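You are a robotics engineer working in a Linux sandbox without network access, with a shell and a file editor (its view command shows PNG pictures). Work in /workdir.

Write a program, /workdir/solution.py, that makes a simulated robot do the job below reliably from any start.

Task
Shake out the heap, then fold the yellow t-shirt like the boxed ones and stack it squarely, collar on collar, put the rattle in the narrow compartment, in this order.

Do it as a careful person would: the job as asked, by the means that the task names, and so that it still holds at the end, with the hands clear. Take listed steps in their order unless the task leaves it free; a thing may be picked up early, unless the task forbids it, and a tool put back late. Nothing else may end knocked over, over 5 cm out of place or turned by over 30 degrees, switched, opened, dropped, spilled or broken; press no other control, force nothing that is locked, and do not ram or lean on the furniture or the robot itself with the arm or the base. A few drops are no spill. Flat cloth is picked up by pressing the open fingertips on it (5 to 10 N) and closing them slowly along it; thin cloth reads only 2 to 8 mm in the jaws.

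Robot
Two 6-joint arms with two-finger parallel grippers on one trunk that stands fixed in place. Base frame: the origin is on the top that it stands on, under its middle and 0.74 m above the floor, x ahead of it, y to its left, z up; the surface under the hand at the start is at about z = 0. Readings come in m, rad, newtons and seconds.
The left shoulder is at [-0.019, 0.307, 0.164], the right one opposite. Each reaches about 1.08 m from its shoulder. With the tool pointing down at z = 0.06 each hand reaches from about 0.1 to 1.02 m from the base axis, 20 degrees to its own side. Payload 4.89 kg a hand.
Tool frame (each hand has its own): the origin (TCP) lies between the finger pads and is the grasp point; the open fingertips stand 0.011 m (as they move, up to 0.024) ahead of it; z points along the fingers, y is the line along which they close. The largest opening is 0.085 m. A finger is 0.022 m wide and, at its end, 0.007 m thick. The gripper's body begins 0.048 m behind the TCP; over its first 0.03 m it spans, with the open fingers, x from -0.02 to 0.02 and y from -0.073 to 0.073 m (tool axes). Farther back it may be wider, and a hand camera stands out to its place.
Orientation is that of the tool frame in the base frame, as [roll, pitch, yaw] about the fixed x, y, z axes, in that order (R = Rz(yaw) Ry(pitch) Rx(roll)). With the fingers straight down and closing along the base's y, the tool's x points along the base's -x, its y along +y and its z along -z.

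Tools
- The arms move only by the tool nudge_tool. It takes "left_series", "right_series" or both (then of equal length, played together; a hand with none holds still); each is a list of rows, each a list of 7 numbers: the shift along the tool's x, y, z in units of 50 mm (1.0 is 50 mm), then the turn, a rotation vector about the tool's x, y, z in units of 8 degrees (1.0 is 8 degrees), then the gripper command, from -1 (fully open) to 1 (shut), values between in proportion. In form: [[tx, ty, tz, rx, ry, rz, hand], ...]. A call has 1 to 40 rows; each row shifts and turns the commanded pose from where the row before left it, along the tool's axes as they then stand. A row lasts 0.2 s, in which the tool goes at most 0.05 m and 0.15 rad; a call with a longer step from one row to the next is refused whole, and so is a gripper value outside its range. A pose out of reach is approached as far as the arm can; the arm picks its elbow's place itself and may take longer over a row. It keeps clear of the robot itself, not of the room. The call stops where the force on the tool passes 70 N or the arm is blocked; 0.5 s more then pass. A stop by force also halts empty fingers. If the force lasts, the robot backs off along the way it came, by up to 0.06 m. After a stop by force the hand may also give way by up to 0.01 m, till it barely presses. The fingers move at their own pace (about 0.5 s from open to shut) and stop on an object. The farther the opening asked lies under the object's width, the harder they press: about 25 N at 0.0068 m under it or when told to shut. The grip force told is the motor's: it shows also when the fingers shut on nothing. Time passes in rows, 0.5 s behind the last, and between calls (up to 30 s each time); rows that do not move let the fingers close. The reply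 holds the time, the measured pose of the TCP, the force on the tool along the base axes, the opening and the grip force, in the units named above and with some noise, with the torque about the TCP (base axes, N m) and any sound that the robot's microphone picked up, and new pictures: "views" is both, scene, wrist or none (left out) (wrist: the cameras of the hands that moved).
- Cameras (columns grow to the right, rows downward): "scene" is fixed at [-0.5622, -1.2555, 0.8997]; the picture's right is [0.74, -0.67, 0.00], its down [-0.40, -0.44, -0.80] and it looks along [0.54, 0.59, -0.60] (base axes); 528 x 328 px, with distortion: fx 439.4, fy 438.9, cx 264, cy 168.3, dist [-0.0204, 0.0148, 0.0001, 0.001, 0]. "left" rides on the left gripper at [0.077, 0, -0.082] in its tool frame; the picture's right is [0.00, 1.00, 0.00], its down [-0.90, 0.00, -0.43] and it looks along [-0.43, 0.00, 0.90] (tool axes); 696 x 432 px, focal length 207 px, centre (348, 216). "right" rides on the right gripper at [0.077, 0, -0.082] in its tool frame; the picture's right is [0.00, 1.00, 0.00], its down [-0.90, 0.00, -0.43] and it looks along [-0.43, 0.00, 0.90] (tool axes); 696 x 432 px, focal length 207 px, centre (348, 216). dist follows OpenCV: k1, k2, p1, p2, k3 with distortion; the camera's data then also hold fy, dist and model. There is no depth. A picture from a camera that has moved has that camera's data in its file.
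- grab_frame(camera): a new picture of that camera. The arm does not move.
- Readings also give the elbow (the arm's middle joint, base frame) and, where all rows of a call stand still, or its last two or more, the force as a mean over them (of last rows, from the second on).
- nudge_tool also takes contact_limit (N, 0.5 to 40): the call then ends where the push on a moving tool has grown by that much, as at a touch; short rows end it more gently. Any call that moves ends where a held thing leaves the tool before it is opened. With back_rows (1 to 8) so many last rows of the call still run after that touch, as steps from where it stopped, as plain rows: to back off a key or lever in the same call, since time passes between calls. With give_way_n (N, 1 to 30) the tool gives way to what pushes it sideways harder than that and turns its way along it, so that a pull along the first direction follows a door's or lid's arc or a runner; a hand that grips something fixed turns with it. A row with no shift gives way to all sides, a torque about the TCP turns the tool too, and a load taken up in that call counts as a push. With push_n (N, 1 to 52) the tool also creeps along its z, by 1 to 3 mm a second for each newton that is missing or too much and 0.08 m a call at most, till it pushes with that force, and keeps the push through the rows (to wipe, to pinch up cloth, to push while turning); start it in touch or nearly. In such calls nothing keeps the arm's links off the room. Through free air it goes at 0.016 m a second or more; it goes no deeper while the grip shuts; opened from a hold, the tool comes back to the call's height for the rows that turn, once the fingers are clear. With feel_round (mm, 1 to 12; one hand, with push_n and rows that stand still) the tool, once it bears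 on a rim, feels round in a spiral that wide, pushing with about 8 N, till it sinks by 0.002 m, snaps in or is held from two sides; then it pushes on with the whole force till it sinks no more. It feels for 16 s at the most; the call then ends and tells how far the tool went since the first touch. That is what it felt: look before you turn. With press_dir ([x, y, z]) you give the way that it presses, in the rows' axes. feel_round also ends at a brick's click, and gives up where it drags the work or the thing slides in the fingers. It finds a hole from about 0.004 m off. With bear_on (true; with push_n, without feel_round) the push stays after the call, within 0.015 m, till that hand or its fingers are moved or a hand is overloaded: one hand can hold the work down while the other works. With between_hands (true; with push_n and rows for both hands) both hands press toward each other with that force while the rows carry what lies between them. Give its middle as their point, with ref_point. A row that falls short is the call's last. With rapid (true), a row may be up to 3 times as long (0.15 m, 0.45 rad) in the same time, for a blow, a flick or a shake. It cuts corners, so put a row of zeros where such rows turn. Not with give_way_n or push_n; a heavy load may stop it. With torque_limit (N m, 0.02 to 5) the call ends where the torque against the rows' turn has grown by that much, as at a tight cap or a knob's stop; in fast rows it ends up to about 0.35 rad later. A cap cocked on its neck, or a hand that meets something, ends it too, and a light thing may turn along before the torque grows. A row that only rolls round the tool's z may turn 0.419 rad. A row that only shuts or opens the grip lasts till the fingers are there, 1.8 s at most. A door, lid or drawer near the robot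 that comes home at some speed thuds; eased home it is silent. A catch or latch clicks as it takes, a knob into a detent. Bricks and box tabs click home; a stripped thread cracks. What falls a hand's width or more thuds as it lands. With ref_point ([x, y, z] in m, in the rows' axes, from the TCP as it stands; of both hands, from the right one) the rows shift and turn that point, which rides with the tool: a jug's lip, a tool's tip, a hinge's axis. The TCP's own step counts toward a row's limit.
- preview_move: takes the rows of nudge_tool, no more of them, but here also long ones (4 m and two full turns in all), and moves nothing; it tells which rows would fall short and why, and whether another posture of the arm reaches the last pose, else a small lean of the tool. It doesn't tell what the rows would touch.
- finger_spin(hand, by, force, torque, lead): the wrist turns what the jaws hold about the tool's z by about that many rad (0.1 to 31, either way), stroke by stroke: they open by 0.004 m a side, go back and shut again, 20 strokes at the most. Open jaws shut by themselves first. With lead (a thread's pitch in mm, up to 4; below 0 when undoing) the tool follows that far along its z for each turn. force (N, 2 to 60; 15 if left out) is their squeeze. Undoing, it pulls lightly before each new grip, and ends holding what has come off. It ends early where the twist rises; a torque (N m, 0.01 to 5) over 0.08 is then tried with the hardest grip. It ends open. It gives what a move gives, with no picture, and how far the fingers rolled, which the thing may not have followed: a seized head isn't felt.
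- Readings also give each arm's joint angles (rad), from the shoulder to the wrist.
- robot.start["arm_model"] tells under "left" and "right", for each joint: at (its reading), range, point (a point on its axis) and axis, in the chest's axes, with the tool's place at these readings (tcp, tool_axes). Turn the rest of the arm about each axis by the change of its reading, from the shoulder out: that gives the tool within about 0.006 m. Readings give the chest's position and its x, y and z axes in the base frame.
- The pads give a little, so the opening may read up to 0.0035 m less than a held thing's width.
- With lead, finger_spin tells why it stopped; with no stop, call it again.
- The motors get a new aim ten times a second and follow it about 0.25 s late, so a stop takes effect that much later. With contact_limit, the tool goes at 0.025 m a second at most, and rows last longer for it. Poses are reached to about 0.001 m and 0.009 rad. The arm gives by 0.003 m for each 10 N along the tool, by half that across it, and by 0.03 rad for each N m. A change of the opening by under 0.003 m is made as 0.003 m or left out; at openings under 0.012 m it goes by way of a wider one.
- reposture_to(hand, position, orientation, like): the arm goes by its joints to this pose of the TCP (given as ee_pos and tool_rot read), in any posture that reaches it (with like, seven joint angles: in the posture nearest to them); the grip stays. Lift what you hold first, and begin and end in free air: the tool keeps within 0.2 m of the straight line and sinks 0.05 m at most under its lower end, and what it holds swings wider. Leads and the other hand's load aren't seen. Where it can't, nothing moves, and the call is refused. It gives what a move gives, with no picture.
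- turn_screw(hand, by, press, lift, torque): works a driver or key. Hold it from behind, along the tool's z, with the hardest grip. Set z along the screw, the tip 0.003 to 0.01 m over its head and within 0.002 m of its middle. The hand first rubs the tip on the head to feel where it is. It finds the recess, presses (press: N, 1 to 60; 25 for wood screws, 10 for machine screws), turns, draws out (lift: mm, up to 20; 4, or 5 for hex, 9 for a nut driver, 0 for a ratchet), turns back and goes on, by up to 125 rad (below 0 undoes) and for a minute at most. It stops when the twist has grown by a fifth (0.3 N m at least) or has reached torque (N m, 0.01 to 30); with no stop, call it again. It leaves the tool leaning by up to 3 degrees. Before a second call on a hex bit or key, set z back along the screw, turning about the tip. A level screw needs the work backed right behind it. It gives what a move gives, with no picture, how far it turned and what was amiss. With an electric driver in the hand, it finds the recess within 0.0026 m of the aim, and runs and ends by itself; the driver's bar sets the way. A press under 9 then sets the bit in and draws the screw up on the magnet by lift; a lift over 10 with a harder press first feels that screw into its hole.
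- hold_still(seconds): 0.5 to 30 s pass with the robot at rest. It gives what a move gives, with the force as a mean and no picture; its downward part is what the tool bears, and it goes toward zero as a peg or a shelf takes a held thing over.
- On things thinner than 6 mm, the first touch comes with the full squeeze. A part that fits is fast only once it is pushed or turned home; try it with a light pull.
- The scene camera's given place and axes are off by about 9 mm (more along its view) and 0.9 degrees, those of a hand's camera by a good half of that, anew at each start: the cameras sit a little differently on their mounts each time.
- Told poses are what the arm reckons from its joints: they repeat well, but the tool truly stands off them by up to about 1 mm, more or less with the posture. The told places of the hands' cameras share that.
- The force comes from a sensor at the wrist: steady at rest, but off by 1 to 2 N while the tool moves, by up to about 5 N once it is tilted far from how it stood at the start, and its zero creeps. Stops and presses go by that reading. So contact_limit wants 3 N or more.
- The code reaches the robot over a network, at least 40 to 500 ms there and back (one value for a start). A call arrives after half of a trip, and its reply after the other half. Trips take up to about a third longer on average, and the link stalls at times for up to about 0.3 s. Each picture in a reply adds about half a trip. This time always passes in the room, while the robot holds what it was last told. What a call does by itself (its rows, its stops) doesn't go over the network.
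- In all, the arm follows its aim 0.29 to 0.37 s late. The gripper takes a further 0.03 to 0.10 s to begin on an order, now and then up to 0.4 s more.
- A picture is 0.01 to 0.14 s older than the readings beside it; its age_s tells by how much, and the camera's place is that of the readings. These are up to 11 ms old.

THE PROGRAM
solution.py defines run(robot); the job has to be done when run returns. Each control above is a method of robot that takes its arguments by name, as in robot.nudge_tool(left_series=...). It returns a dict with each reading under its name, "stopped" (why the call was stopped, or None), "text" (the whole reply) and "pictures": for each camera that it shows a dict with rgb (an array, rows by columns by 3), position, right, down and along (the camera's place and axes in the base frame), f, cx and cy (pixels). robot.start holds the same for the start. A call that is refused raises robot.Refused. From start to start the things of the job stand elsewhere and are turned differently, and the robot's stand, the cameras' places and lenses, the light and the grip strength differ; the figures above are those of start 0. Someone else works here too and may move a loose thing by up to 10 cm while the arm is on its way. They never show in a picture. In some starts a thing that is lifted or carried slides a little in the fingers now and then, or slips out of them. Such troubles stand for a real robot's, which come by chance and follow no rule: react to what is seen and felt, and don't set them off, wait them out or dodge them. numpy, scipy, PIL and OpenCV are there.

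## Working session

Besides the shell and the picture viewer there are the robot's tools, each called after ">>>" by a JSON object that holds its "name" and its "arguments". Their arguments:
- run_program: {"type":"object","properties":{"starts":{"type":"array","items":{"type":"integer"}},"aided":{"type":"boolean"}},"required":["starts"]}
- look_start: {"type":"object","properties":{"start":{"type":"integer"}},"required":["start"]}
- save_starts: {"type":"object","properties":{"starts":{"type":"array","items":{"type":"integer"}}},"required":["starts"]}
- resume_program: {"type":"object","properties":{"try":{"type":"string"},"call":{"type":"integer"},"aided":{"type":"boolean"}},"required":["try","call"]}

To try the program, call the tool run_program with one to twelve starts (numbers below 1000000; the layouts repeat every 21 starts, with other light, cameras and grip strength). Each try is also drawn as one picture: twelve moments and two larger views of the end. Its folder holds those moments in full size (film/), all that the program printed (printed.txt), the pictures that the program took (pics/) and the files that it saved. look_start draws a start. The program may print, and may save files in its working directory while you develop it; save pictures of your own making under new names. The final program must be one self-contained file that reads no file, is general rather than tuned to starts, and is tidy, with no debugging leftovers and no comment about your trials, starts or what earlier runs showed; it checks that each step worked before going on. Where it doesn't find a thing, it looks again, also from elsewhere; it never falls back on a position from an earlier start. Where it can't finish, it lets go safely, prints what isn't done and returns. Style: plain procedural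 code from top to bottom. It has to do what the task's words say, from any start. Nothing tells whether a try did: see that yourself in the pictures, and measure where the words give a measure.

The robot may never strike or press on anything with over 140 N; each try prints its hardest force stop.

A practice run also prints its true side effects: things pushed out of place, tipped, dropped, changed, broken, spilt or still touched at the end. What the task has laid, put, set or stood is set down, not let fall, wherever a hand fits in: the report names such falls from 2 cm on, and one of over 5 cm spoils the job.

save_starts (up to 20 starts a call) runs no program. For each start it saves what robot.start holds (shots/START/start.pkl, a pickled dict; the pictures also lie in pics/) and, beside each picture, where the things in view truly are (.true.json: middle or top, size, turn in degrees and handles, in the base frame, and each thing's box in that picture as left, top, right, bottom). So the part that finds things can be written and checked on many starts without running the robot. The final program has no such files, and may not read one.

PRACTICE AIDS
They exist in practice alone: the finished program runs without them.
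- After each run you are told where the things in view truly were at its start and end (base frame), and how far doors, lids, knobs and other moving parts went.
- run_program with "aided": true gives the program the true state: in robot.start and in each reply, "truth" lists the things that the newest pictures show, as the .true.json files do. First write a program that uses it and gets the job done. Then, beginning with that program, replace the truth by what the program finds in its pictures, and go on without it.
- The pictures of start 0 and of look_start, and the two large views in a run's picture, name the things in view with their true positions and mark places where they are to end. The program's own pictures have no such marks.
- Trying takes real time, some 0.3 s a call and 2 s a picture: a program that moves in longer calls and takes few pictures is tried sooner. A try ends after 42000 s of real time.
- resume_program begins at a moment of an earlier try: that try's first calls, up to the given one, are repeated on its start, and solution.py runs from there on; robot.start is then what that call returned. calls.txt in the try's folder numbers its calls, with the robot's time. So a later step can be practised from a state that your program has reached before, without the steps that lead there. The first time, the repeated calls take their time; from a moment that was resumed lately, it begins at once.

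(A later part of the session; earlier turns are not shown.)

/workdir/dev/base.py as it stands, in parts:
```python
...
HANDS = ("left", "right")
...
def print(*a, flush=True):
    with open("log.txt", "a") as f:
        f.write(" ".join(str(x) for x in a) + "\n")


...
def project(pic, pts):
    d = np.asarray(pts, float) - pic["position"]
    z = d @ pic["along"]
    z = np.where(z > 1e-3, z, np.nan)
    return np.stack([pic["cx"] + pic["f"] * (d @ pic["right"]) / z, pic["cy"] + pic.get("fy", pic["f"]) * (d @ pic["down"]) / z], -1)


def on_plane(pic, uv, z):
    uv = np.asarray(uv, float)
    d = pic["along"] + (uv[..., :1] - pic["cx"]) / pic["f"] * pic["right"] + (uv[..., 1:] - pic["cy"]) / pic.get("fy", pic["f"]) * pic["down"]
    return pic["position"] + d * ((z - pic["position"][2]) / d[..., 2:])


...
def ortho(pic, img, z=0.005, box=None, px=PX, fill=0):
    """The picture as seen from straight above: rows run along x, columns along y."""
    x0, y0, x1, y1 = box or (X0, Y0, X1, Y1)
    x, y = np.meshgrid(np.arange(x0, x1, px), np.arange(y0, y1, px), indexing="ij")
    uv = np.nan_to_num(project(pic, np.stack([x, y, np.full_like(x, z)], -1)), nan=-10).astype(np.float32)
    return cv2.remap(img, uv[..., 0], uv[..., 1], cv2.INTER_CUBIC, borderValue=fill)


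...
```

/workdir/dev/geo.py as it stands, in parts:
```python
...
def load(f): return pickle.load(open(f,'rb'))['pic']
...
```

View /workdir/v/a.png

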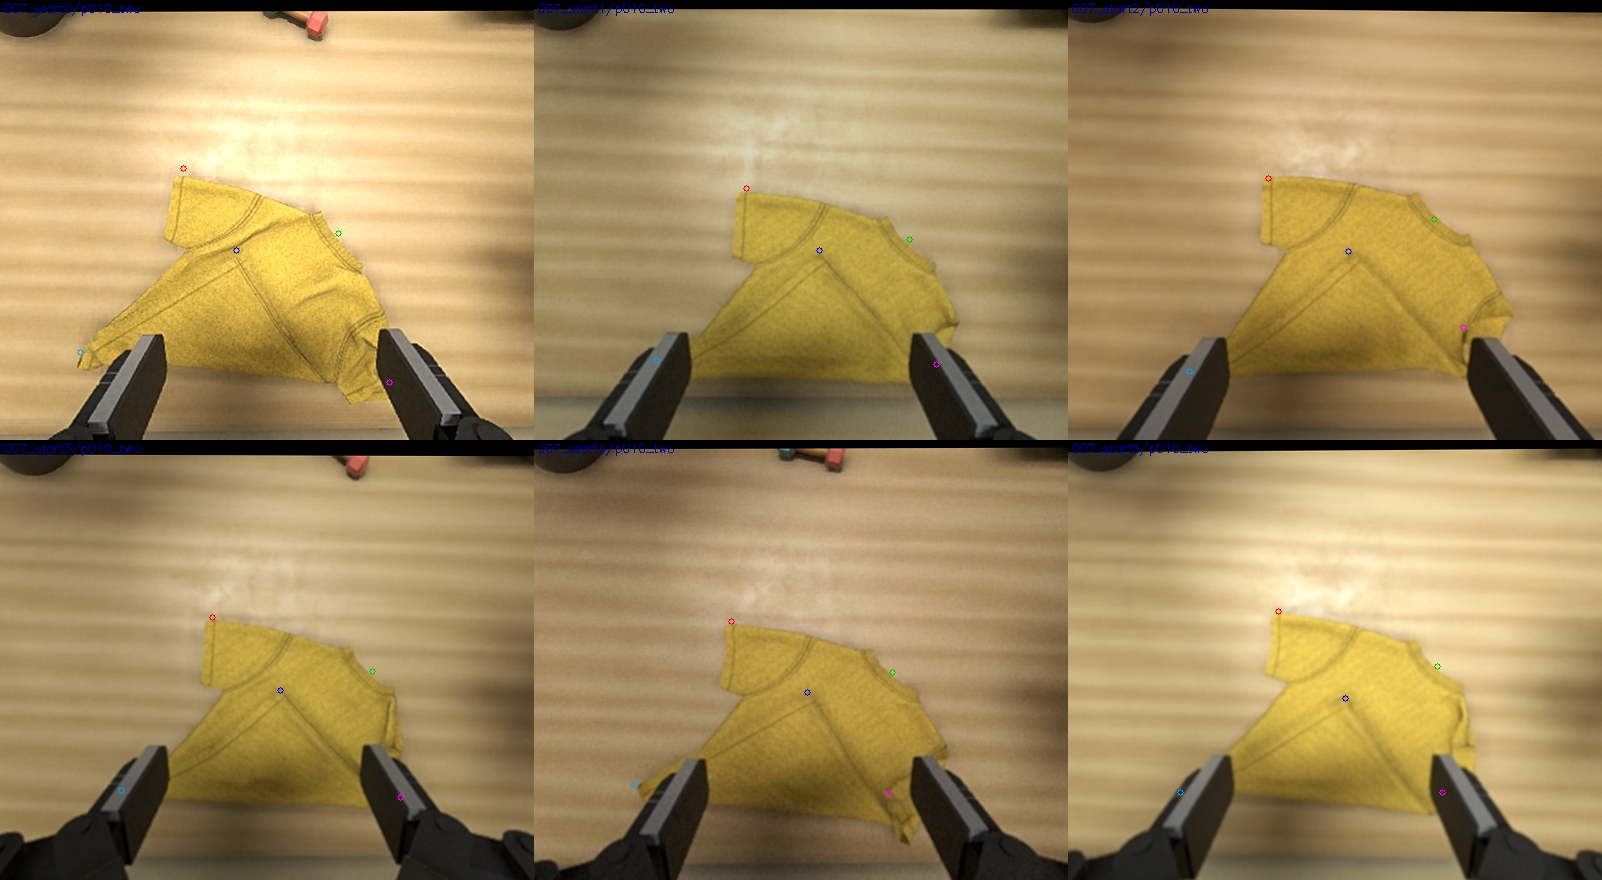

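View /workdir/v/b.png

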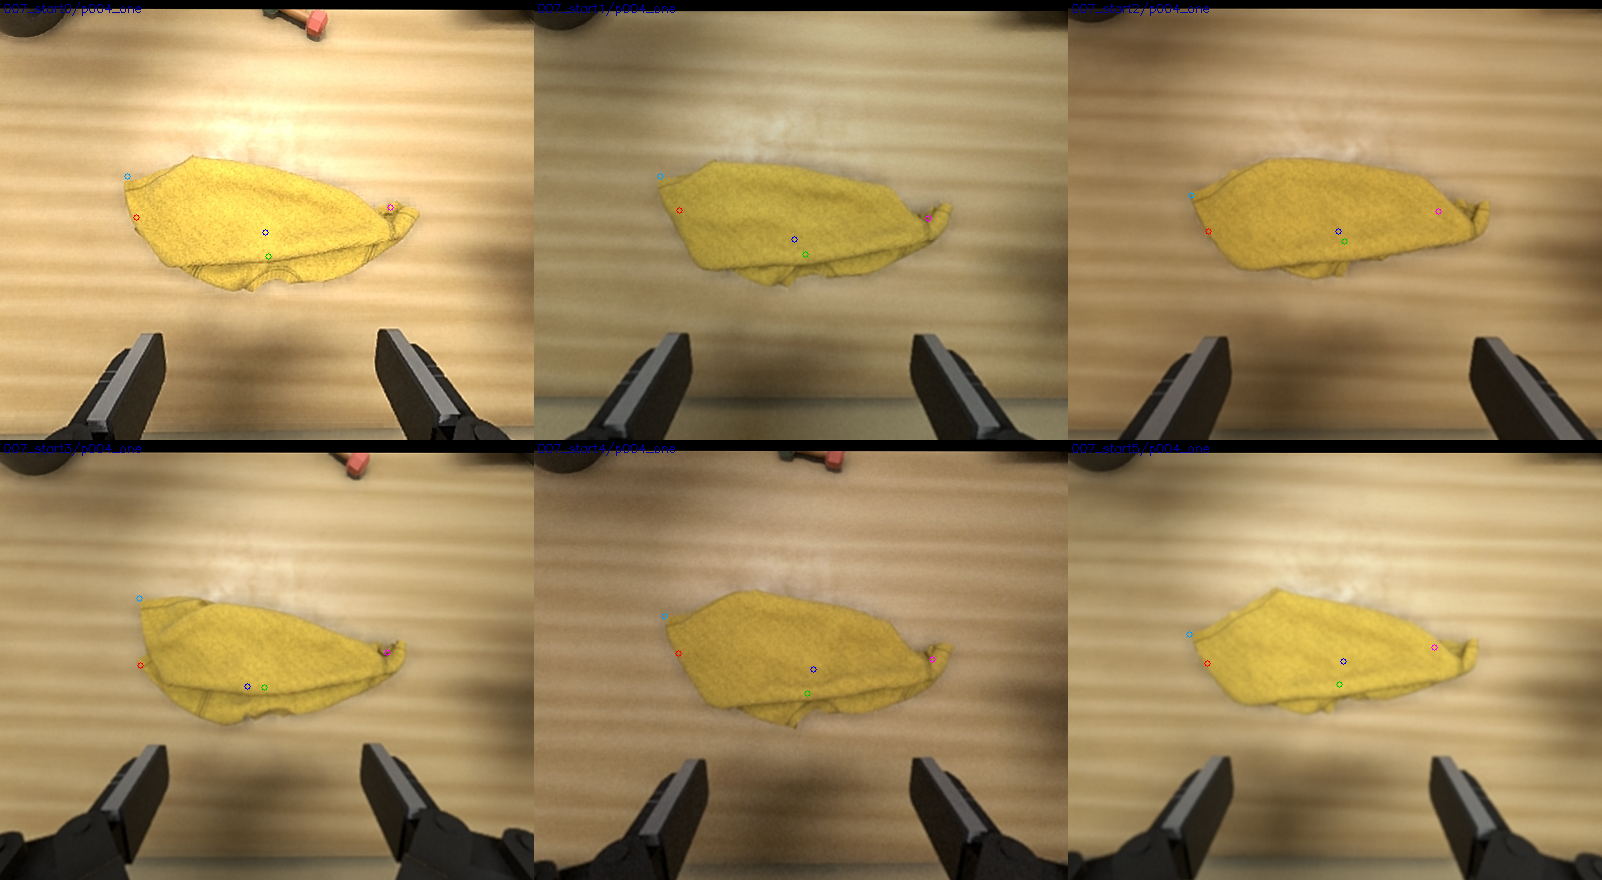

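View /workdir/v/r.png

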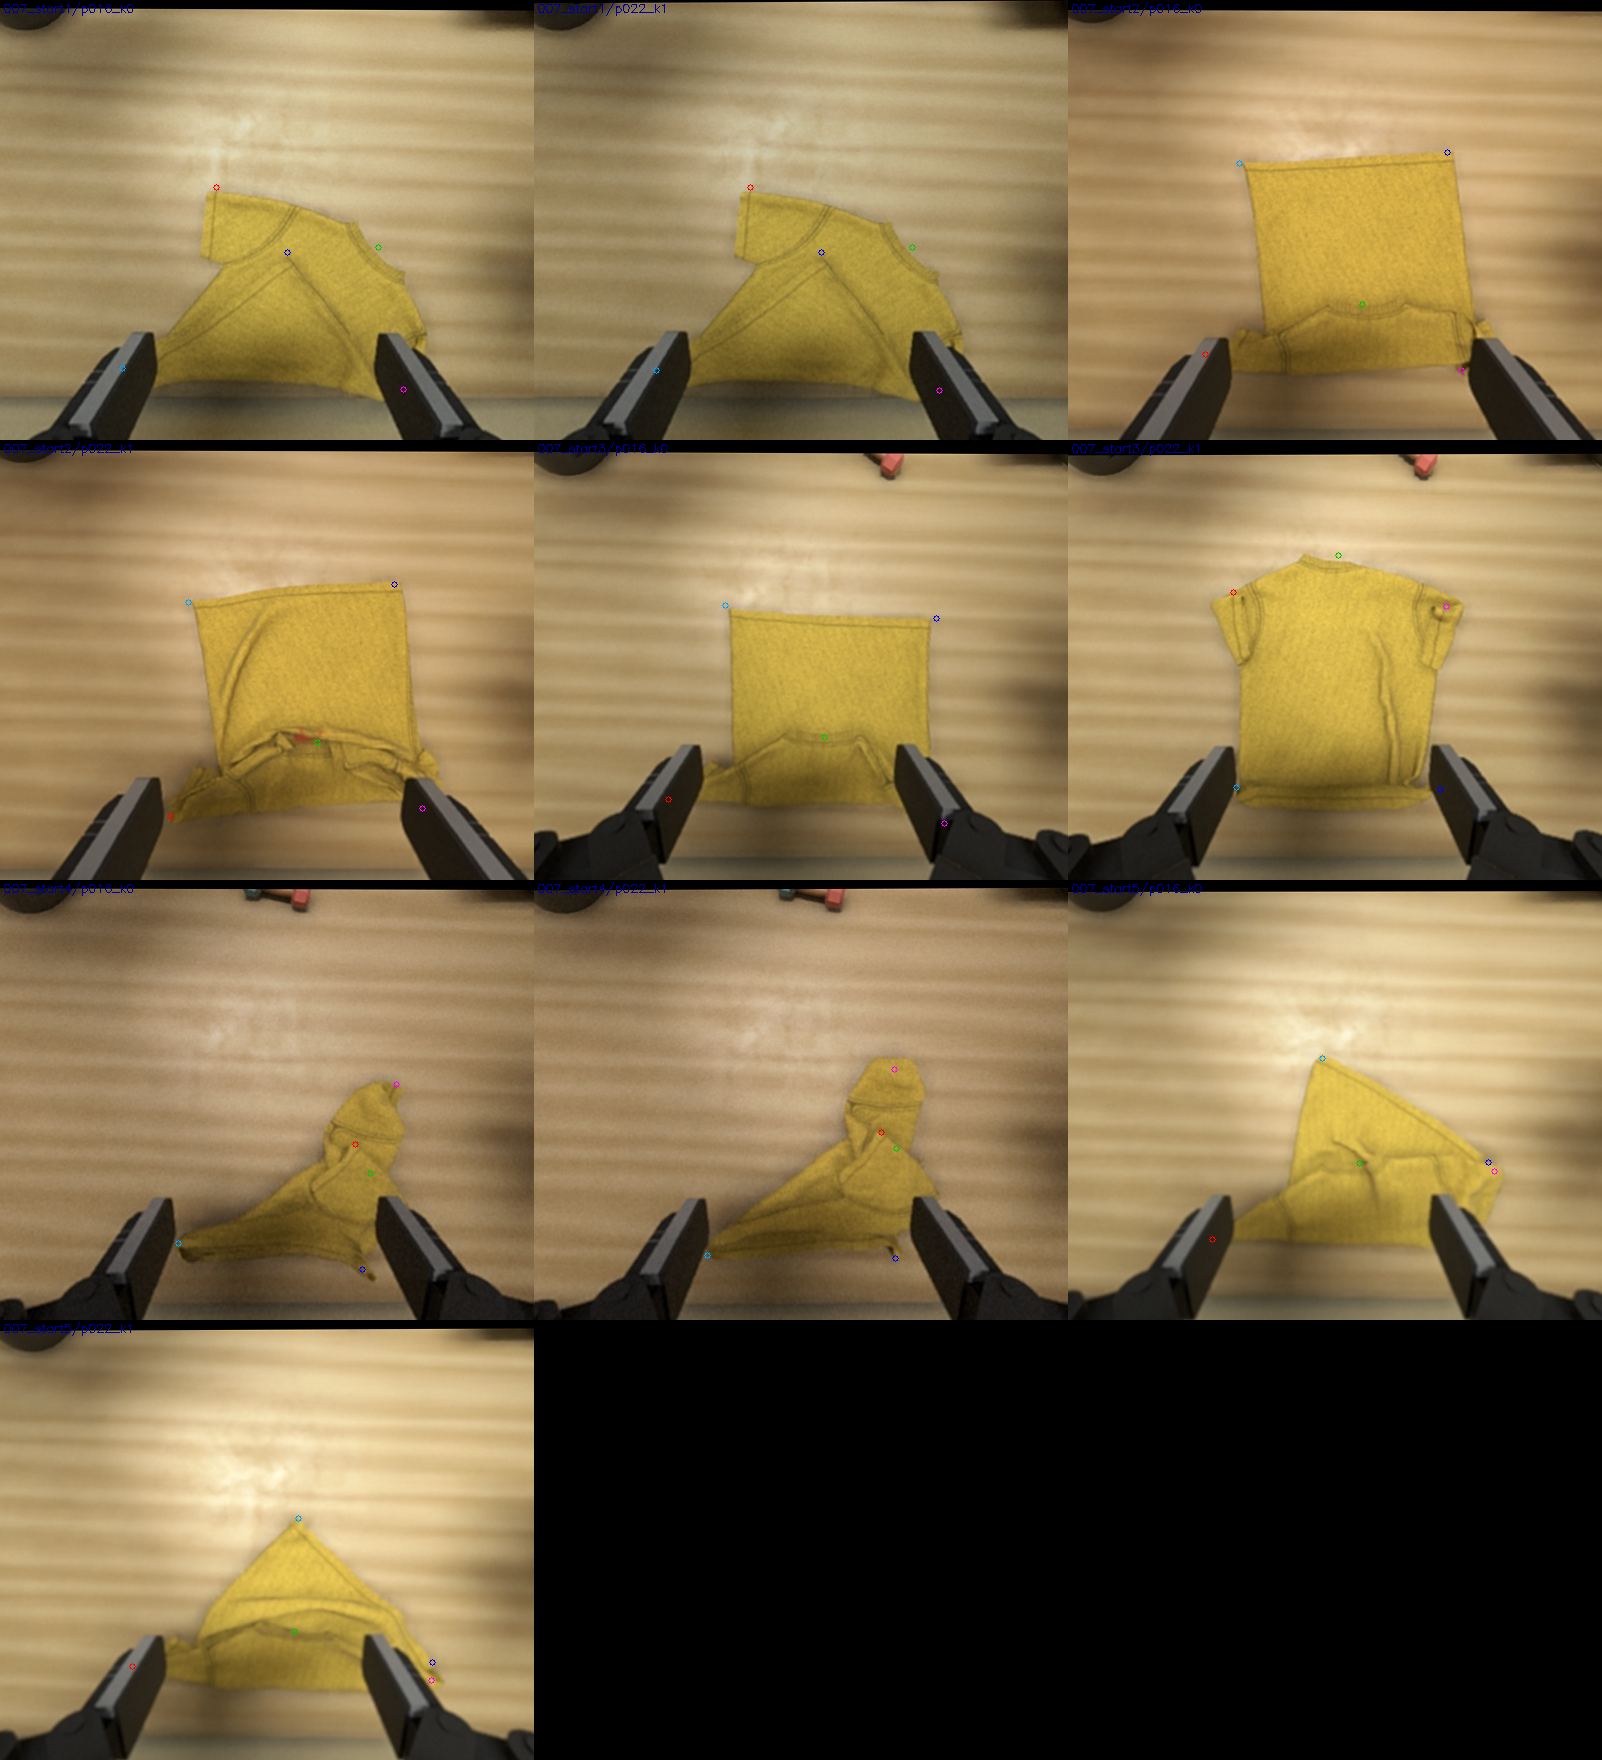

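View /workdir/start0/pics/000_scene.png

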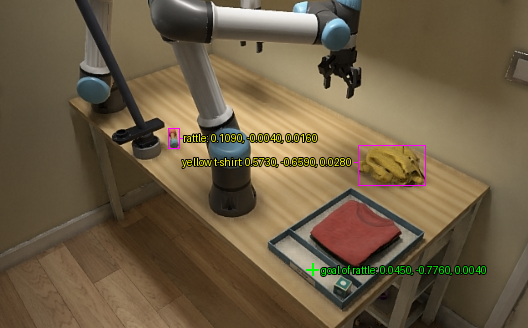

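```bash
cd /workdir; cat > /tmp/a.py <<'E'
import sys; sys.path.insert(0,'dev')
from base import *
from PIL import Image
ims=[]
for s in range(0,8):
    d=pickle.load(open(f'shots/{s}/start.pkl','rb'))
    for h in HANDS:
        p=d['pictures'][h]
        R=Rot.from_euler('xyz',d[h+'_tool_rot']).as_matrix(); t=np.array(d[h+'_ee_pos'])
        if s<8: sys.stdout.write(f"{s} {h} {[k for k in p if k not in ('rgb','position','right','down','along')]} f={p['f']} {p['cx']} {p['cy']} {R.T@(p['position']-t)} {R.T@p['along']} {p['rgb'].shape} w={d[h+'_width']}\n")
        if h=='left' and s<6:
            im=cv2.resize(p['rgb'][200:432,170:530],None,fx=2.5,fy=2.5,interpolation=cv2.INTER_CUBIC)
            im=(255*(im/255.)**0.6).astype(np.uint8)
            for sy in (-1,1):
                for x in (-0.011,0.011):
                    for y in (0.0426,0.0496):
                        for z in (0.011,-0.0265):
                            uv=project(p,t+R@np.array([x,sy*y,z]))
                            cv2.circle(im,(int((uv[0]-170+.5)*2.5),int((uv[1]-200+.5)*2.5)),2,(255,0,0),-1)
            ims.append(im)
Image.fromarray(np.vstack([np.hstack(ims[i:i+2]) for i in range(0,6,2)])).save('v/a.png')
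E
python /tmp/a.py
```

```text
0 left ['f', 'cx', 'cy', 'age_s'] f=207.4 348.0 216.0 [ 0.077  0.001 -0.082] [-0.43  -0.003  0.903] (432, 696, 3) w=0.0852
0 right ['f', 'cx', 'cy', 'age_s'] f=207.4 348.0 216.0 [ 0.076 -0.    -0.079] [-0.431 -0.002  0.903] (432, 696, 3) w=0.0852
1 left ['f', 'cx', 'cy', 'age_s'] f=207.4 348.0 216.0 [ 0.076 -0.    -0.082] [-0.43   0.     0.903] (432, 696, 3) w=0.0852
1 right ['f', 'cx', 'cy', 'age_s'] f=207.4 348.0 216.0 [ 0.077 -0.001 -0.08 ] [-0.43   0.001  0.903] (432, 696, 3) w=0.0852
2 left ['f', 'cx', 'cy', 'age_s'] f=207.4 348.0 216.0 [ 0.078 -0.001 -0.082] [-0.431 -0.001  0.902] (432, 696, 3) w=0.0853
2 right ['f', 'cx', 'cy', 'age_s'] f=207.4 348.0 216.0 [ 0.078  0.    -0.08 ] [-0.431 -0.001  0.902] (432, 696, 3) w=0.0853
3 left ['f', 'cx', 'cy', 'age_s'] f=207.4 348.0 216.0 [ 0.076  0.001 -0.082] [-0.431  0.     0.902] (432, 696, 3) w=0.0851
3 right ['f', 'cx', 'cy', 'age_s'] f=207.4 348.0 216.0 [ 0.074 -0.    -0.075] [-0.429 -0.     0.903] (432, 696, 3) w=0.0851
4 left ['f', 'cx', 'cy', 'age_s'] f=207.4 348.0 216.0 [ 0.077  0.001 -0.082] [-0.431 -0.001  0.903] (432, 696, 3) w=0.0851
4 right ['f', 'cx', 'cy', 'age_s'] f=207.4 348.0 216.0 [ 0.076 -0.    -0.08 ] [-0.43   0.     0.903] (432, 696, 3) w=0.0851
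5 left ['f', 'cx', 'cy', 'age_s'] f=207.4 348.0 216.0 [ 0.077  0.001 -0.082] [-0.431 -0.     0.903] (432, 696, 3) w=0.0853
5 right ['f', 'cx', 'cy', 'age_s'] f=207.4 348.0 216.0 [ 0.076 -0.    -0.079] [-0.431  0.     0.902] (432, 696, 3) w=0.0853
6 left ['f', 'cx', 'cy', 'age_s'] f=207.4 348.0 216.0 [ 0.076 -0.001 -0.082] [-0.431  0.001  0.902] (432, 696, 3) w=0.0851
6 right ['f', 'cx', 'cy', 'age_s'] f=207.4 348.0 216.0 [ 0.078 -0.    -0.08 ] [-0.431  0.001  0.902] (432, 696, 3) w=0.0851
7 left ['f', 'cx', 'cy', 'age_s'] f=207.4 348.0 216.0 [ 0.077 -0.001 -0.082] [-0.431 -0.     0.902] (432, 696, 3) w=0.0853
7 right ['f', 'cx', 'cy', 'age_s'] f=207.4 348.0 216.0 [ 0.078  0.    -0.079] [-0.431 -0.     0.902] (432, 696, 3) w=0.0853
```

View /workdir/v/a.png

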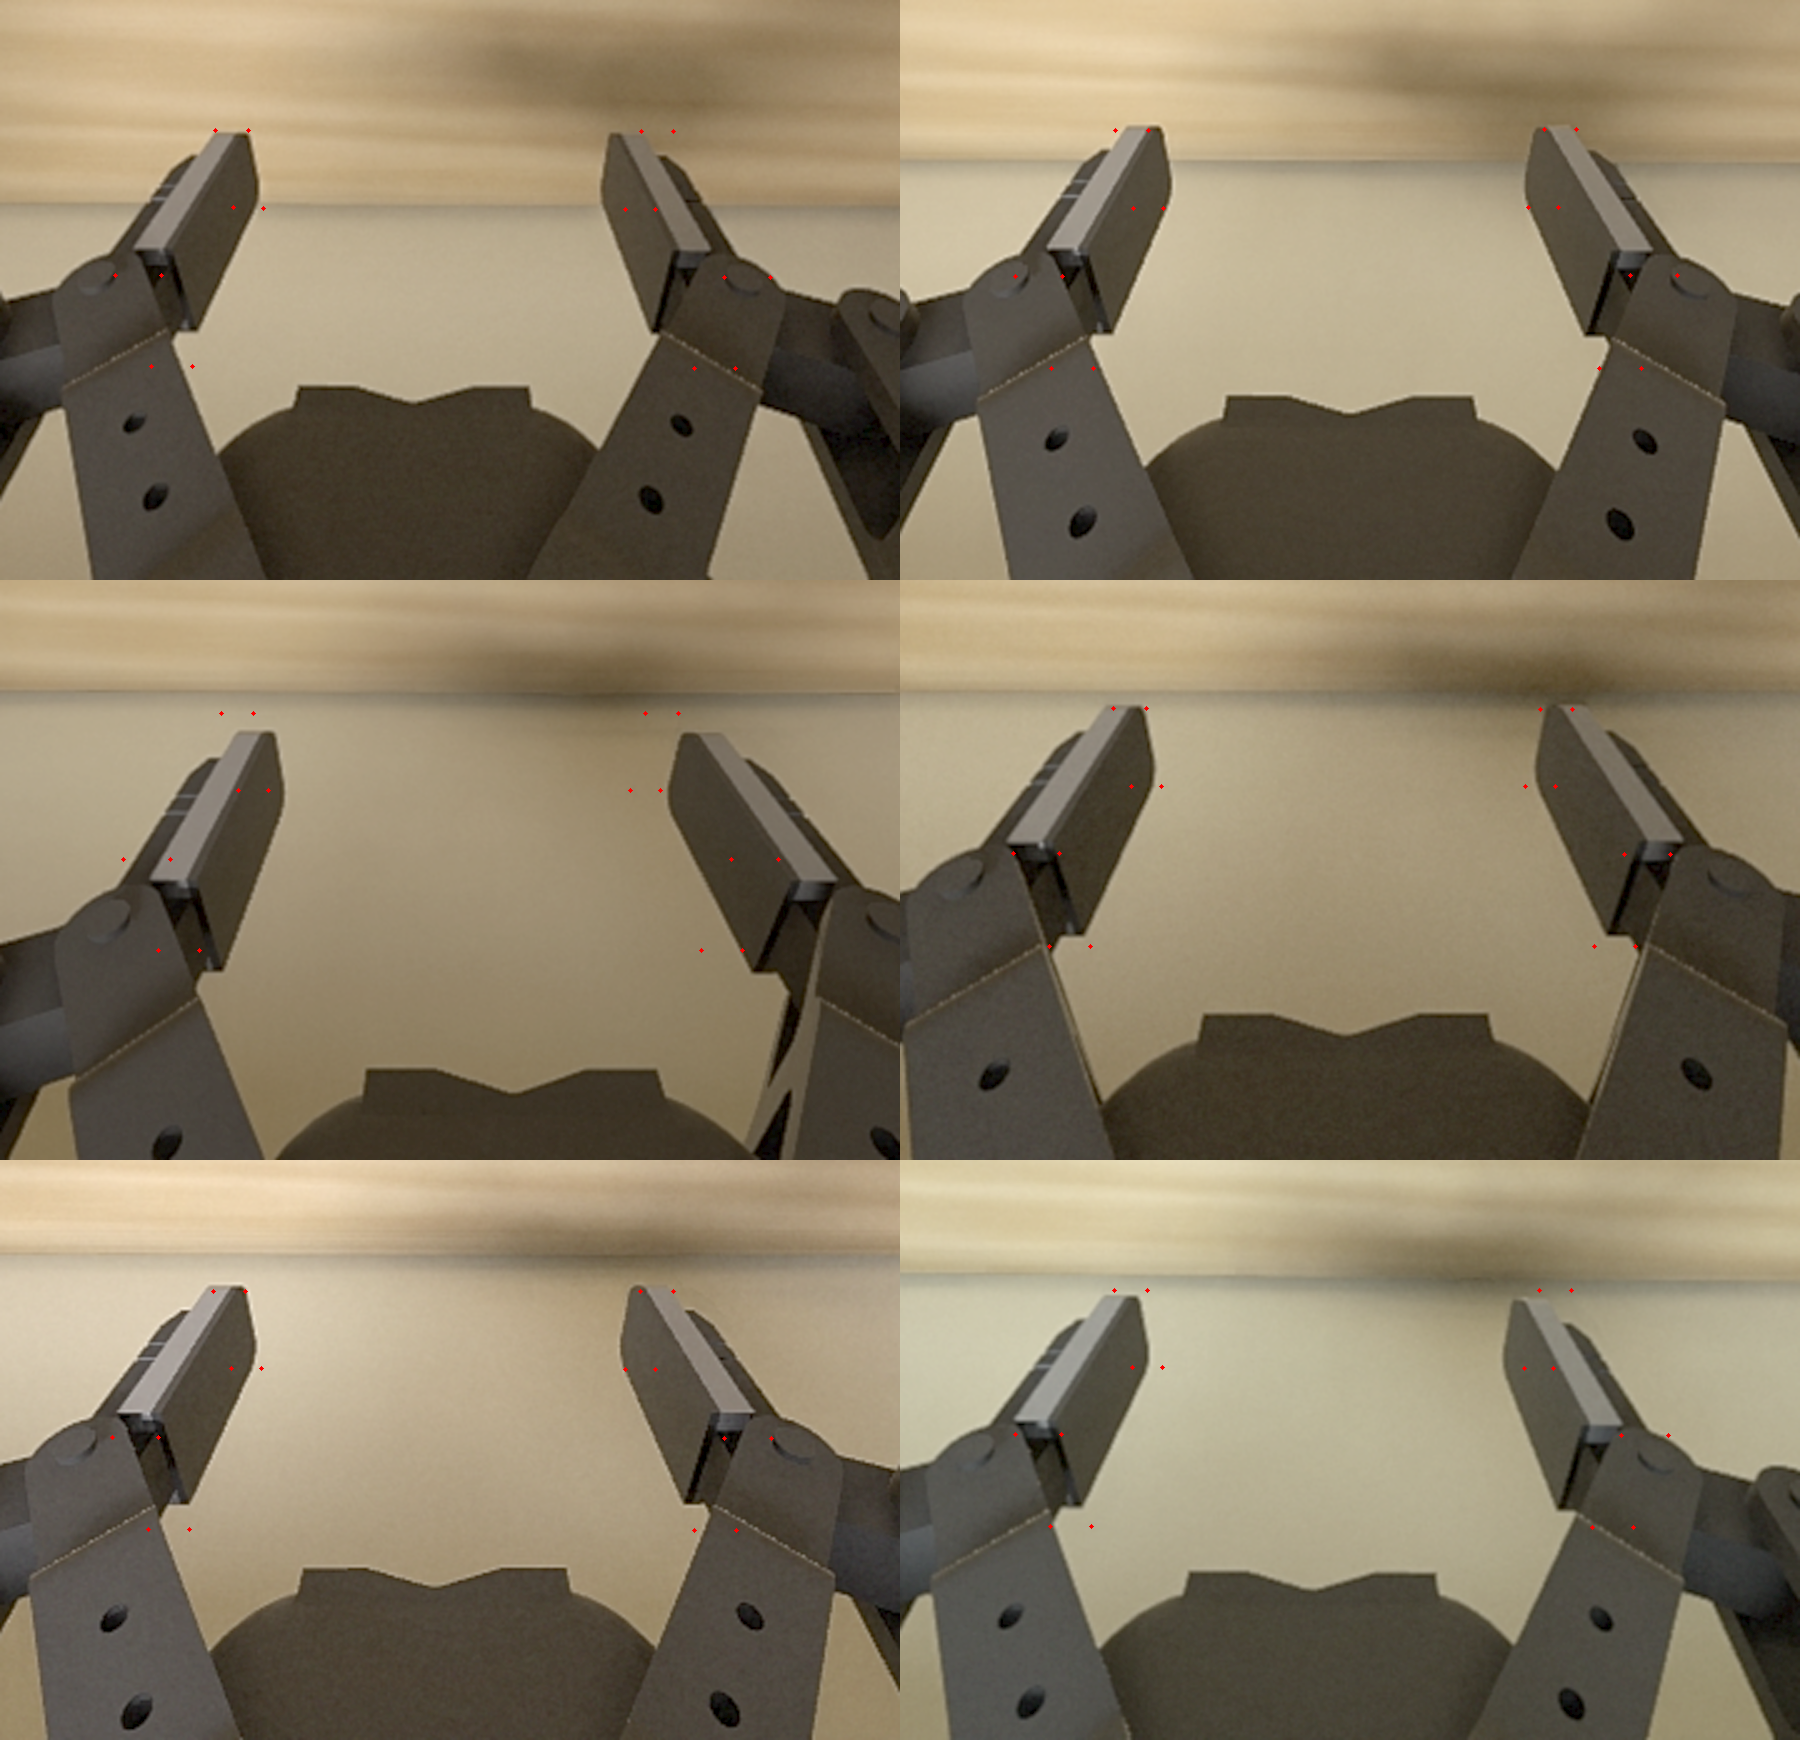

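```bash
cd /workdir; cat runs/007_start3/log.txt | cut -c1-210; cat > /tmp/a.py <<'E'
import sys; sys.path.insert(0,'dev')
from base import *
del globals()['print']
def tips(rgb):
    out=[]
    for im in (rgb, rgb[:, ::-1]):
        g=cv2.resize(im[210:315,215:325].max(2).astype(np.float32),None,fx=4,fy=4,interpolation=cv2.INTER_LINEAR)
        lo,hi=np.percentile(g,3),np.median(g[:, -100:])
        n,lab,st,_=cv2.connectedComponentsWithStats((g<lo+0.4*(hi-lo)).astype(np.uint8))
        m=lab==1+st[1:,4].argmax()
        top=np.flatnonzero(m.any(1))[0]
        inner=np.flatnonzero(m[top:top+140].any(0))[-1]
        out.append((215+(inner+1)/4, 210+top/4))
    return out[0][0],696-out[1][0],out[0][1],out[1][1]
T=[]
for s in range(20):
    d=pickle.load(open(f'shots/{s}/start.pkl','rb'))
    T.append([tips(d['pictures'][h]['rgb']) for h in HANDS]); print(s,np.array(T[-1]).ravel())
T=np.array(T); print(np.median(T,0), T.mean(0), T.std(0))
import glob
for s in range(6):
    print(s,[np.array(tips(pickle.load(open(f,'rb'))['pic']['rgb'])) for f in sorted(glob.glob(f'runs/007_start{s}/p*_[otk][nw01]*.pkl'))])
E
python /tmp/a.py
```

```text
T0 1798642161.4233
move 8 rows t=2.5 dt=2.5 real 9  l [0.42 0.28 0.25] e=0.001 w=0.0851 F=[0.7, 0.0, -0.5] r [ 0.55  -0.751  0.2  ] e=0.001 w=0.0851 F=[-0.5, 0.3, -1.1]
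move 4 rows t=4.4 dt=1.9 real 6  r [ 0.49  -0.706  0.13 ] e=0.001 w=0.0456 F=[-0.8, -0.1, -0.3]
move 23 rows t=10.6 dt=6.2 real 175  r [ 0.399 -0.361  0.47 ] e=0.001 w=0.0036 F=[-1.0, 0.6, -0.9]
move 22 rows t=15.8 dt=5.2 real 125  r [0.419 0.099 0.2  ] e=0.002 w=0.0448 F=[-0.6, 0.1, -1.0] l [0.421 0.38  0.25 ] e=0.001 w=0.0851 F=[0.4, -0.1, -0.2]
move 5 rows t=17.7 dt=1.9 real 4  l [0.42 0.28 0.25] e=0.000 w=0.0851 F=[0.3, 0.2, -0.6] r [ 0.471 -0.049  0.33 ] e=0.002 w=0.0851 F=[-0.4, 1.0, -0.7]
   TRUTH {'centre': [0.433, -0.051, 0.014], 'top_z': 0.042, 'own_corners': [[0.47, -0.079, 0.002], [0.338, -0.241, 0.002], [0.438, -0.239, 0.001], [0.419, 0.131, 0.007]], 'lies_open': 0.39, 'neck': [0.471, -0.0
option [0.426 0.137] [ 0.355 -0.223] ang 79 {'left': -68.61757464480814, 'right': 62.136043110435054} clear 0.028 room left row 21
move 5 rows t=20.2 dt=2.5 real 4  r [ 0.355 -0.223  0.249] e=0.001 w=0.0851 F=[-0.3, -0.1, -0.5]
move 9 rows t=22.8 dt=2.6 real 7  l [0.427 0.136 0.14 ] e=0.001 w=0.0456 F=[0.4, 0.5, -0.6] r [ 0.355 -0.223  0.14 ] e=0.000 w=0.0448 F=[-0.9, 0.4, 0.2]
move 4 rows t=24.7 dt=1.9 real 16  l [0.428 0.138 0.024] e=0.004 w=0.0459 F=[0.0, 0.6, 6.1] r [ 0.356 -0.223  0.024] e=0.003 w=0.0448 F=[-1.3, -0.1, 3.7]
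move 14 rows t=29.2 dt=4.5 real 143  l [0.324 0.132 0.367] e=0.005 w=0.0067 F=[0.5, 0.0, -0.6] r [ 0.32  -0.233  0.368] e=0.002 w=0.0028 F=[-0.2, -0.1, -0.6]
move 20 rows t=31.9 dt=2.7 real 80 stopped in row 10 (left hand): the force on the tool changed by as much as was asked; the commanded pose now lies on the row's line, as far along as the tool got l [0.322 0.16
    stopped in row 10 (left hand): the force on the tool changed by as much as was asked; the commanded pose now lies on the row's line, as far along as the tool got
sep 0.4270046013426283
move 8 rows t=34.4 dt=2.5 real 69  l [0.319 0.164 0.35 ] e=0.001 w=0.0067 F=[0.5, -0.8, -0.5] r [ 0.32  -0.263  0.35 ] e=0.000 w=0.0028 F=[-0.7, 2.1, -0.1]
   TRUTH {'centre': [0.328, -0.015, 0.249], 'top_z': 0.354, 'own_corners': [[0.294, -0.035, 0.172], [0.304, -0.28, 0.325], [0.359, -0.126, 0.051], [0.321, 0.154, 0.334]], 'lies_open': 0.18, 'neck': [0.344, 0.10
move 23 rows t=40.2 dt=5.8 real 128  l [0.6   0.165 0.161] e=0.001 w=0.0456 F=[0.8, 0.4, -0.6] r [ 0.599 -0.263  0.16 ] e=0.001 w=0.0451 F=[-0.4, 0.0, -0.6]
move 8 rows t=43.5 dt=3.3 real 11  l [0.42  0.279 0.252] e=0.002 w=0.0456 F=[0.6, -0.1, -0.4] r [ 0.471 -0.049  0.329] e=0.002 w=0.0848 F=[-0.9, 0.3, -1.0]
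   TRUTH {'centre': [0.561, -0.012, 0.007], 'top_z': 0.05, 'own_corners': [[0.476, -0.03, 0.018], [0.625, -0.268, 0.009], [0.366, -0.131, 0.002], [0.636, 0.151, 0.025]], 'lies_open': 0.58, 'neck': [0.447, 0.109
S [(array([ 0.388, -0.12 ]), 34.45735503948327), (array([0.636, 0.151]), -114.70823233200596)]
option [0.636 0.151] [ 0.388 -0.12 ] ang 48 {'left': -72.2128064893478, 'right': 76.95278088214144} clear 0.029 room left row 9
move 3 rows t=45.4 dt=1.9 real 4  r [ 0.388 -0.118  0.25 ] e=0.001 w=0.0848 F=[0.2, 0.3, -0.1]
move 14 rows t=49.1 dt=3.7 real 10  l [0.636 0.149 0.141] e=0.002 w=0.0456 F=[0.5, 0.5, -0.3] r [ 0.388 -0.12   0.14 ] e=0.001 w=0.0456 F=[-1.0, -0.1, -0.2]
move 4 rows t=51.6 dt=2.5 real 32  l [0.637 0.151 0.026] e=0.005 w=0.0428 F=[0.4, -0.9, 9.9] r [ 0.388 -0.12   0.024] e=0.003 w=0.0456 F=[-1.2, -1.0, 7.0]
move 17 rows t=55.8 dt=4.2 real 120  l [0.321 0.133 0.398] e=0.002 w=0.0064 F=[0.3, -0.2, -0.8] r [ 0.319 -0.235  0.397] e=0.003 w=0.0031 F=[-0.9, 0.4, -0.8]
move 18 rows t=58.0 dt=2.2 real 54 stopped in row 7 (left hand): the force on the tool changed by as much as was asked; the commanded pose now lies on the row's line, as far along as the tool got l [0.321 0.155
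    stopped in row 7 (left hand): the force on the tool changed by as much as was asked; the commanded pose now lies on the row's line, as far along as the tool got
sep 0.40060264177535265
move 8 rows t=60.5 dt=2.5 real 64  l [0.32 0.15 0.38] e=0.000 w=0.0064 F=[0.2, -0.9, -0.8] r [ 0.319 -0.251  0.38 ] e=0.001 w=0.0031 F=[-0.5, 1.6, -1.1]
   TRUTH {'centre': [0.322, -0.015, 0.27], 'top_z': 0.399, 'own_corners': [[0.316, 0.139, 0.084], [0.324, -0.154, 0.054], [0.313, -0.275, 0.364], [0.321, 0.153, 0.378]], 'lies_open': 0.13, 'neck': [0.291, -0.02
move 24 rows t=66.7 dt=6.2 real 122  l [0.599 0.152 0.159] e=0.003 w=0.0448 F=[0.0, 0.0, -0.5] r [ 0.599 -0.251  0.159] e=0.001 w=0.0448 F=[-0.7, 0.0, -0.7]
move 10 rows t=69.5 dt=2.8 real 7  l [0.42  0.279 0.249] e=0.001 w=0.0448 F=[0.9, -0.1, -0.5] r [ 0.471 -0.049  0.331] e=0.002 w=0.0848 F=[-0.3, 0.5, -0.1]
   TRUTH {'centre': [0.553, -0.006, 0.006], 'top_z': 0.031, 'own_corners': [[0.367, 0.154, 0.01], [0.348, -0.163, 0.002], [0.639, -0.249, 0.012], [0.675, 0.165, 0.005]], 'lies_open': 0.67, 'neck': [0.546, -0.01
H [(array([0.384, 0.128]), -47.36057824634913), (array([ 0.37, -0.14]), 50.88186381680489)]
option [0.384 0.128] [ 0.37 -0.14] ang 87 {'left': -44.211655471505736, 'right': 54.03078659164828} clear 0.044 room left row 21
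move 4 rows t=71.8 dt=2.3 real 3  r [ 0.37  -0.141  0.249] e=0.002 w=0.0848 F=[-0.5, 0.6, 0.4]
move 8 rows t=74.2 dt=2.4 real 6  l [0.384 0.128 0.14 ] e=0.001 w=0.0448 F=[0.6, 0.0, -0.5] r [ 0.369 -0.14   0.14 ] e=0.000 w=0.0448 F=[-1.0, 0.2, 0.1]
move 4 rows t=76.1 dt=1.9 real 10  l [0.384 0.128 0.024] e=0.003 w=0.0456 F=[0.0, 0.6, 8.5] r [ 0.37  -0.139  0.024] e=0.003 w=0.0451 F=[-1.6, -1.1, 8.3]
move 16 rows t=80.1 dt=4.0 real 76  l [0.32  0.083 0.438] e=0.003 w=0.0036 F=[0.6, -1.5, -0.9] r [ 0.318 -0.185  0.438] e=0.003 w=0.0031 F=[-1.0, 0.8, -0.9]
move 10 rows t=81.7 dt=1.6 real 27 stopped in row 4 (right hand): the force on the tool changed by as much as was asked; the commanded pose now lies on the row's line, as far along as the tool got l [0.32  0.08
    stopped in row 4 (right hand): the force on the tool changed by as much as was asked; the commanded pose now lies on the row's line, as far along as the tool got
sep 0.265603980519012
move 8 rows t=84.2 dt=2.5 real 48  l [0.32  0.083 0.421] e=0.001 w=0.0036 F=[0.1, -1.3, -0.9] r [ 0.32  -0.184  0.42 ] e=0.001 w=0.0031 F=[-0.8, 1.6, -0.6]
   TRUTH {'centre': [0.339, -0.046, 0.209], 'top_z': 0.413, 'own_corners': [[0.302, 0.107, 0.405], [0.297, -0.191, 0.406], [0.298, -0.18, 0.07], [0.324, 0.084, 0.082]], 'lies_open': 0.13, 'neck': [0.334, -0.043
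move 24 rows t=90.3 dt=6.1 real 146  l [0.599 0.085 0.16 ] e=0.002 w=0.0448 F=[0.4, 0.7, -0.7] r [ 0.599 -0.182  0.159] e=0.002 w=0.0448 F=[-0.9, 0.3, 0.5]
move 7 rows t=92.7 dt=2.4 real 9  l [0.42  0.279 0.25 ] e=0.001 w=0.0451 F=[0.3, 0.3, -0.5] r [ 0.47  -0.05   0.331] e=0.001 w=0.0851 F=[-0.4, 0.1, -1.2]
   TRUTH {'centre': [0.467, -0.044, 0.005], 'top_z': 0.034, 'own_corners': [[0.624, 0.109, 0.018], [0.621, -0.197, 0.026], [0.329, -0.202, 0.014], [0.35, 0.117, 0.018]], 'lies_open': 0.79, 'neck': [0.273, -0.04
T1 1798643682.098221
0 [273.5  410.5  253.5  253.25 279.75 423.5  264.   261.75]
1 [278.5  420.   250.75 251.   274.25 422.75 263.75 264.75]
2 [283.75 437.25 260.75 261.   278.   438.5  267.25 267.25]
3 [271.75 375.5  250.5  231.25 280.5  415.   245.75 245.25]
4 [272.25 418.25 250.75 250.25 284.5  423.75 254.   253.75]
5 [269.25 411.5  254.5  255.5  277.75 413.75 252.   252.25]
6 [285.25 434.75 252.25 252.75 262.25 427.5  274.75 273.75]
7 [275.75 423.25 261.75 261.25 279.75 430.25 258.25 258.75]
8 [284.5  424.5  264.75 265.   277.25 437.5  270.25 270.5 ]
9 [266.5  418.25 260.5  259.   274.25 421.5  253.5  255.5 ]
10 [277.   423.75 250.   249.   274.5  412.25 250.5  249.25]
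11 [273.75 415.   252.   251.   275.5  421.25 259.25 259.25]
12 [279.75 425.25 259.5  258.75 277.75 420.75 266.   266.5 ]
13 [278.75 419.25 254.25 254.   265.75 415.5  256.25 257.75]
14 [275.75 433.   254.25 254.   271.75 416.25 249.5  248.25]
15 [275.75 420.25 253.25 253.   275.25 429.5  256.25 255.25]
16 [280.   428.25 270.25 268.75 273.25 424.25 247.25 246.25]
17 [276.   423.25 261.25 260.   268.75 432.5  263.75 263.5 ]
18 [272.5  411.5  246.25 246.   283.75 419.5  261.25 261.25]
19 [284.   424.25 251.   249.75 278.25 432.75 246.25 246.75]
[[275.875 421.75  253.875 253.625]
 [276.375 423.125 257.25  258.25 ]] [[276.712 419.875 255.6   254.225]
 [275.637 423.925 257.988 257.875]] [[ 5.041 12.449  5.856  7.697]
 [ 5.368  7.503  8.078  8.149]]
0 [array([280.25, 423.25, 264.  , 261.5 ]), array([280.5 , 423.25, 264.  , 261.75])]
1 [array([274.5, 422.5, 264. , 264.5]), array([274.5 , 422.5 , 263.75, 264.5 ]), array([325.  , 422.25, 263.75, 264.5 ]), array([325.  , 422.5 , 264.  , 264.75])]
2 [array([278.  , 439.  , 267.5 , 267.25]), array([278.  , 439.  , 267.5 , 267.25]), array([278.25, 435.  , 267.25, 266.75]), array([277.75, 439.25, 267.75, 267.25])]
3 [array([279.5 , 414.75, 246.  , 245.25]), array([279.75, 414.  , 246.  , 245.25]), array([280.  , 414.25, 246.  , 245.25]), array([279.5 , 414.75, 246.  , 245.5 ])]
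4 [array([284.75, 423.5 , 254.75, 253.75]), array([284.75, 423.75, 254.75, 254.  ]), array([285. , 423.5, 255. , 254. ]), array([285.  , 423.5 , 255.  , 253.75])]
5 [array([278.25, 413.75, 252.25, 252.25]), array([278.5 , 413.75, 252.  , 252.5 ]), array([278.25, 414.  , 252.25, 252.5 ]), array([278.25, 413.75, 252.5 , 252.5 ])]
```

```bash
cd /workdir; cat > /tmp/a.py <<'E'
import sys; sys.path.insert(0,'dev')
from base import *
del globals()['print']
from scipy.optimize import least_squares
from PIL import Image
def tips(rgb):
    out=[]
    for im in (rgb, rgb[:, ::-1]):
        g=cv2.resize(im[210:315,215:325].max(2).astype(np.float32),None,fx=4,fy=4,interpolation=cv2.INTER_LINEAR)
        lo,hi=np.percentile(g,3),np.median(g[:, -100:])
        n,lab,st,_=cv2.connectedComponentsWithStats((g<lo+0.4*(hi-lo)).astype(np.uint8))
        m=lab==1+st[1:,4].argmax()
        top=np.flatnonzero(m.any(1))[0]
        inner=np.flatnonzero(m[top:top+140].any(0))[-1]
        out.append((215+(inner+1)/4, 210+top/4))
    return np.array((out[0][0],696-out[1][0],out[0][1],out[1][1]))
A=np.array([[0,1,0],[-0.903,0,-0.43],[-0.43,0,0.903]]); C=np.array([0.077,0,-0.082])
P=np.array([[-0.011,-0.0426,0.010],[-0.011,0.0426,0.010],[0.009,-0.0426,0.010],[0.009,0.0426,0.010]])
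def solve(t):
    def res(x):
        d=(P-C)@A.T-x[:3]; d=d@cv2.Rodrigues(x[3:])[0]
        uv=207.4*d[:,:2]/d[:,2:]+[348,216]
        return np.r_[(np.r_[uv[:2,0],uv[2:,1]]-t)/0.5,x[:3]/0.004,x[3:]/0.006]
    return least_squares(res,np.zeros(6),x_scale=0.005).x
def fix(p,x):
    B=np.array([p['right'],p['down'],p['along']]); q=dict(p); q['position']=p['position']+x[:3]@B
    q['right'],q['down'],q['along']=cv2.Rodrigues(x[3:])[0].T@B; q['cx']-=0.5; q['cy']-=0.5
    return q
import glob
ims=[]
box=(0.28,-0.33,0.70,0.25);px=0.001
for s in range(6):
    d=pickle.load(open(f'runs/007_start{s}/p010_two.pkl','rb')); x=solve(tips(d['pic']['rgb'])); print(s,x*1000)
    p=fix(d['pic'],x); im=ortho(p,p['rgb'],0.004,box,px).copy()
    for t in d['truth']:
        if t['name'].startswith('yellow'):
            for q,c in zip(t['own_corners']+[t['neck']],[(0,0,255),(0,160,255),(255,0,0),(255,0,255),(0,200,0)]):
                q=on_plane(p,project(p,q),0.004)
                cv2.circle(im,(int((q[1]-box[1])/px),int((q[0]-box[0])/px)),3,c,1)
    ims.append(im)
Image.fromarray(np.vstack([np.hstack(ims[i:i+3]) for i in range(0,6,3)])).save('v/a.png')
E
python /tmp/a.py
```

```text
0 [-2.096 -4.094 -2.795  0.734  1.386  9.099]
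1 [-0.31  -3.747  1.464  1.042 -0.775 -2.916]
2 [-5.299 -3.085 10.926  1.73  -1.532  1.392]
3 [  0.724   4.072 -10.347  -1.935   0.655   3.04 ]
4 [-3.614 -0.128 -6.031 -0.511 -0.5    3.279]
5 [ 1.098  0.442 -9.425 -0.955 -0.045 -2.113]
```

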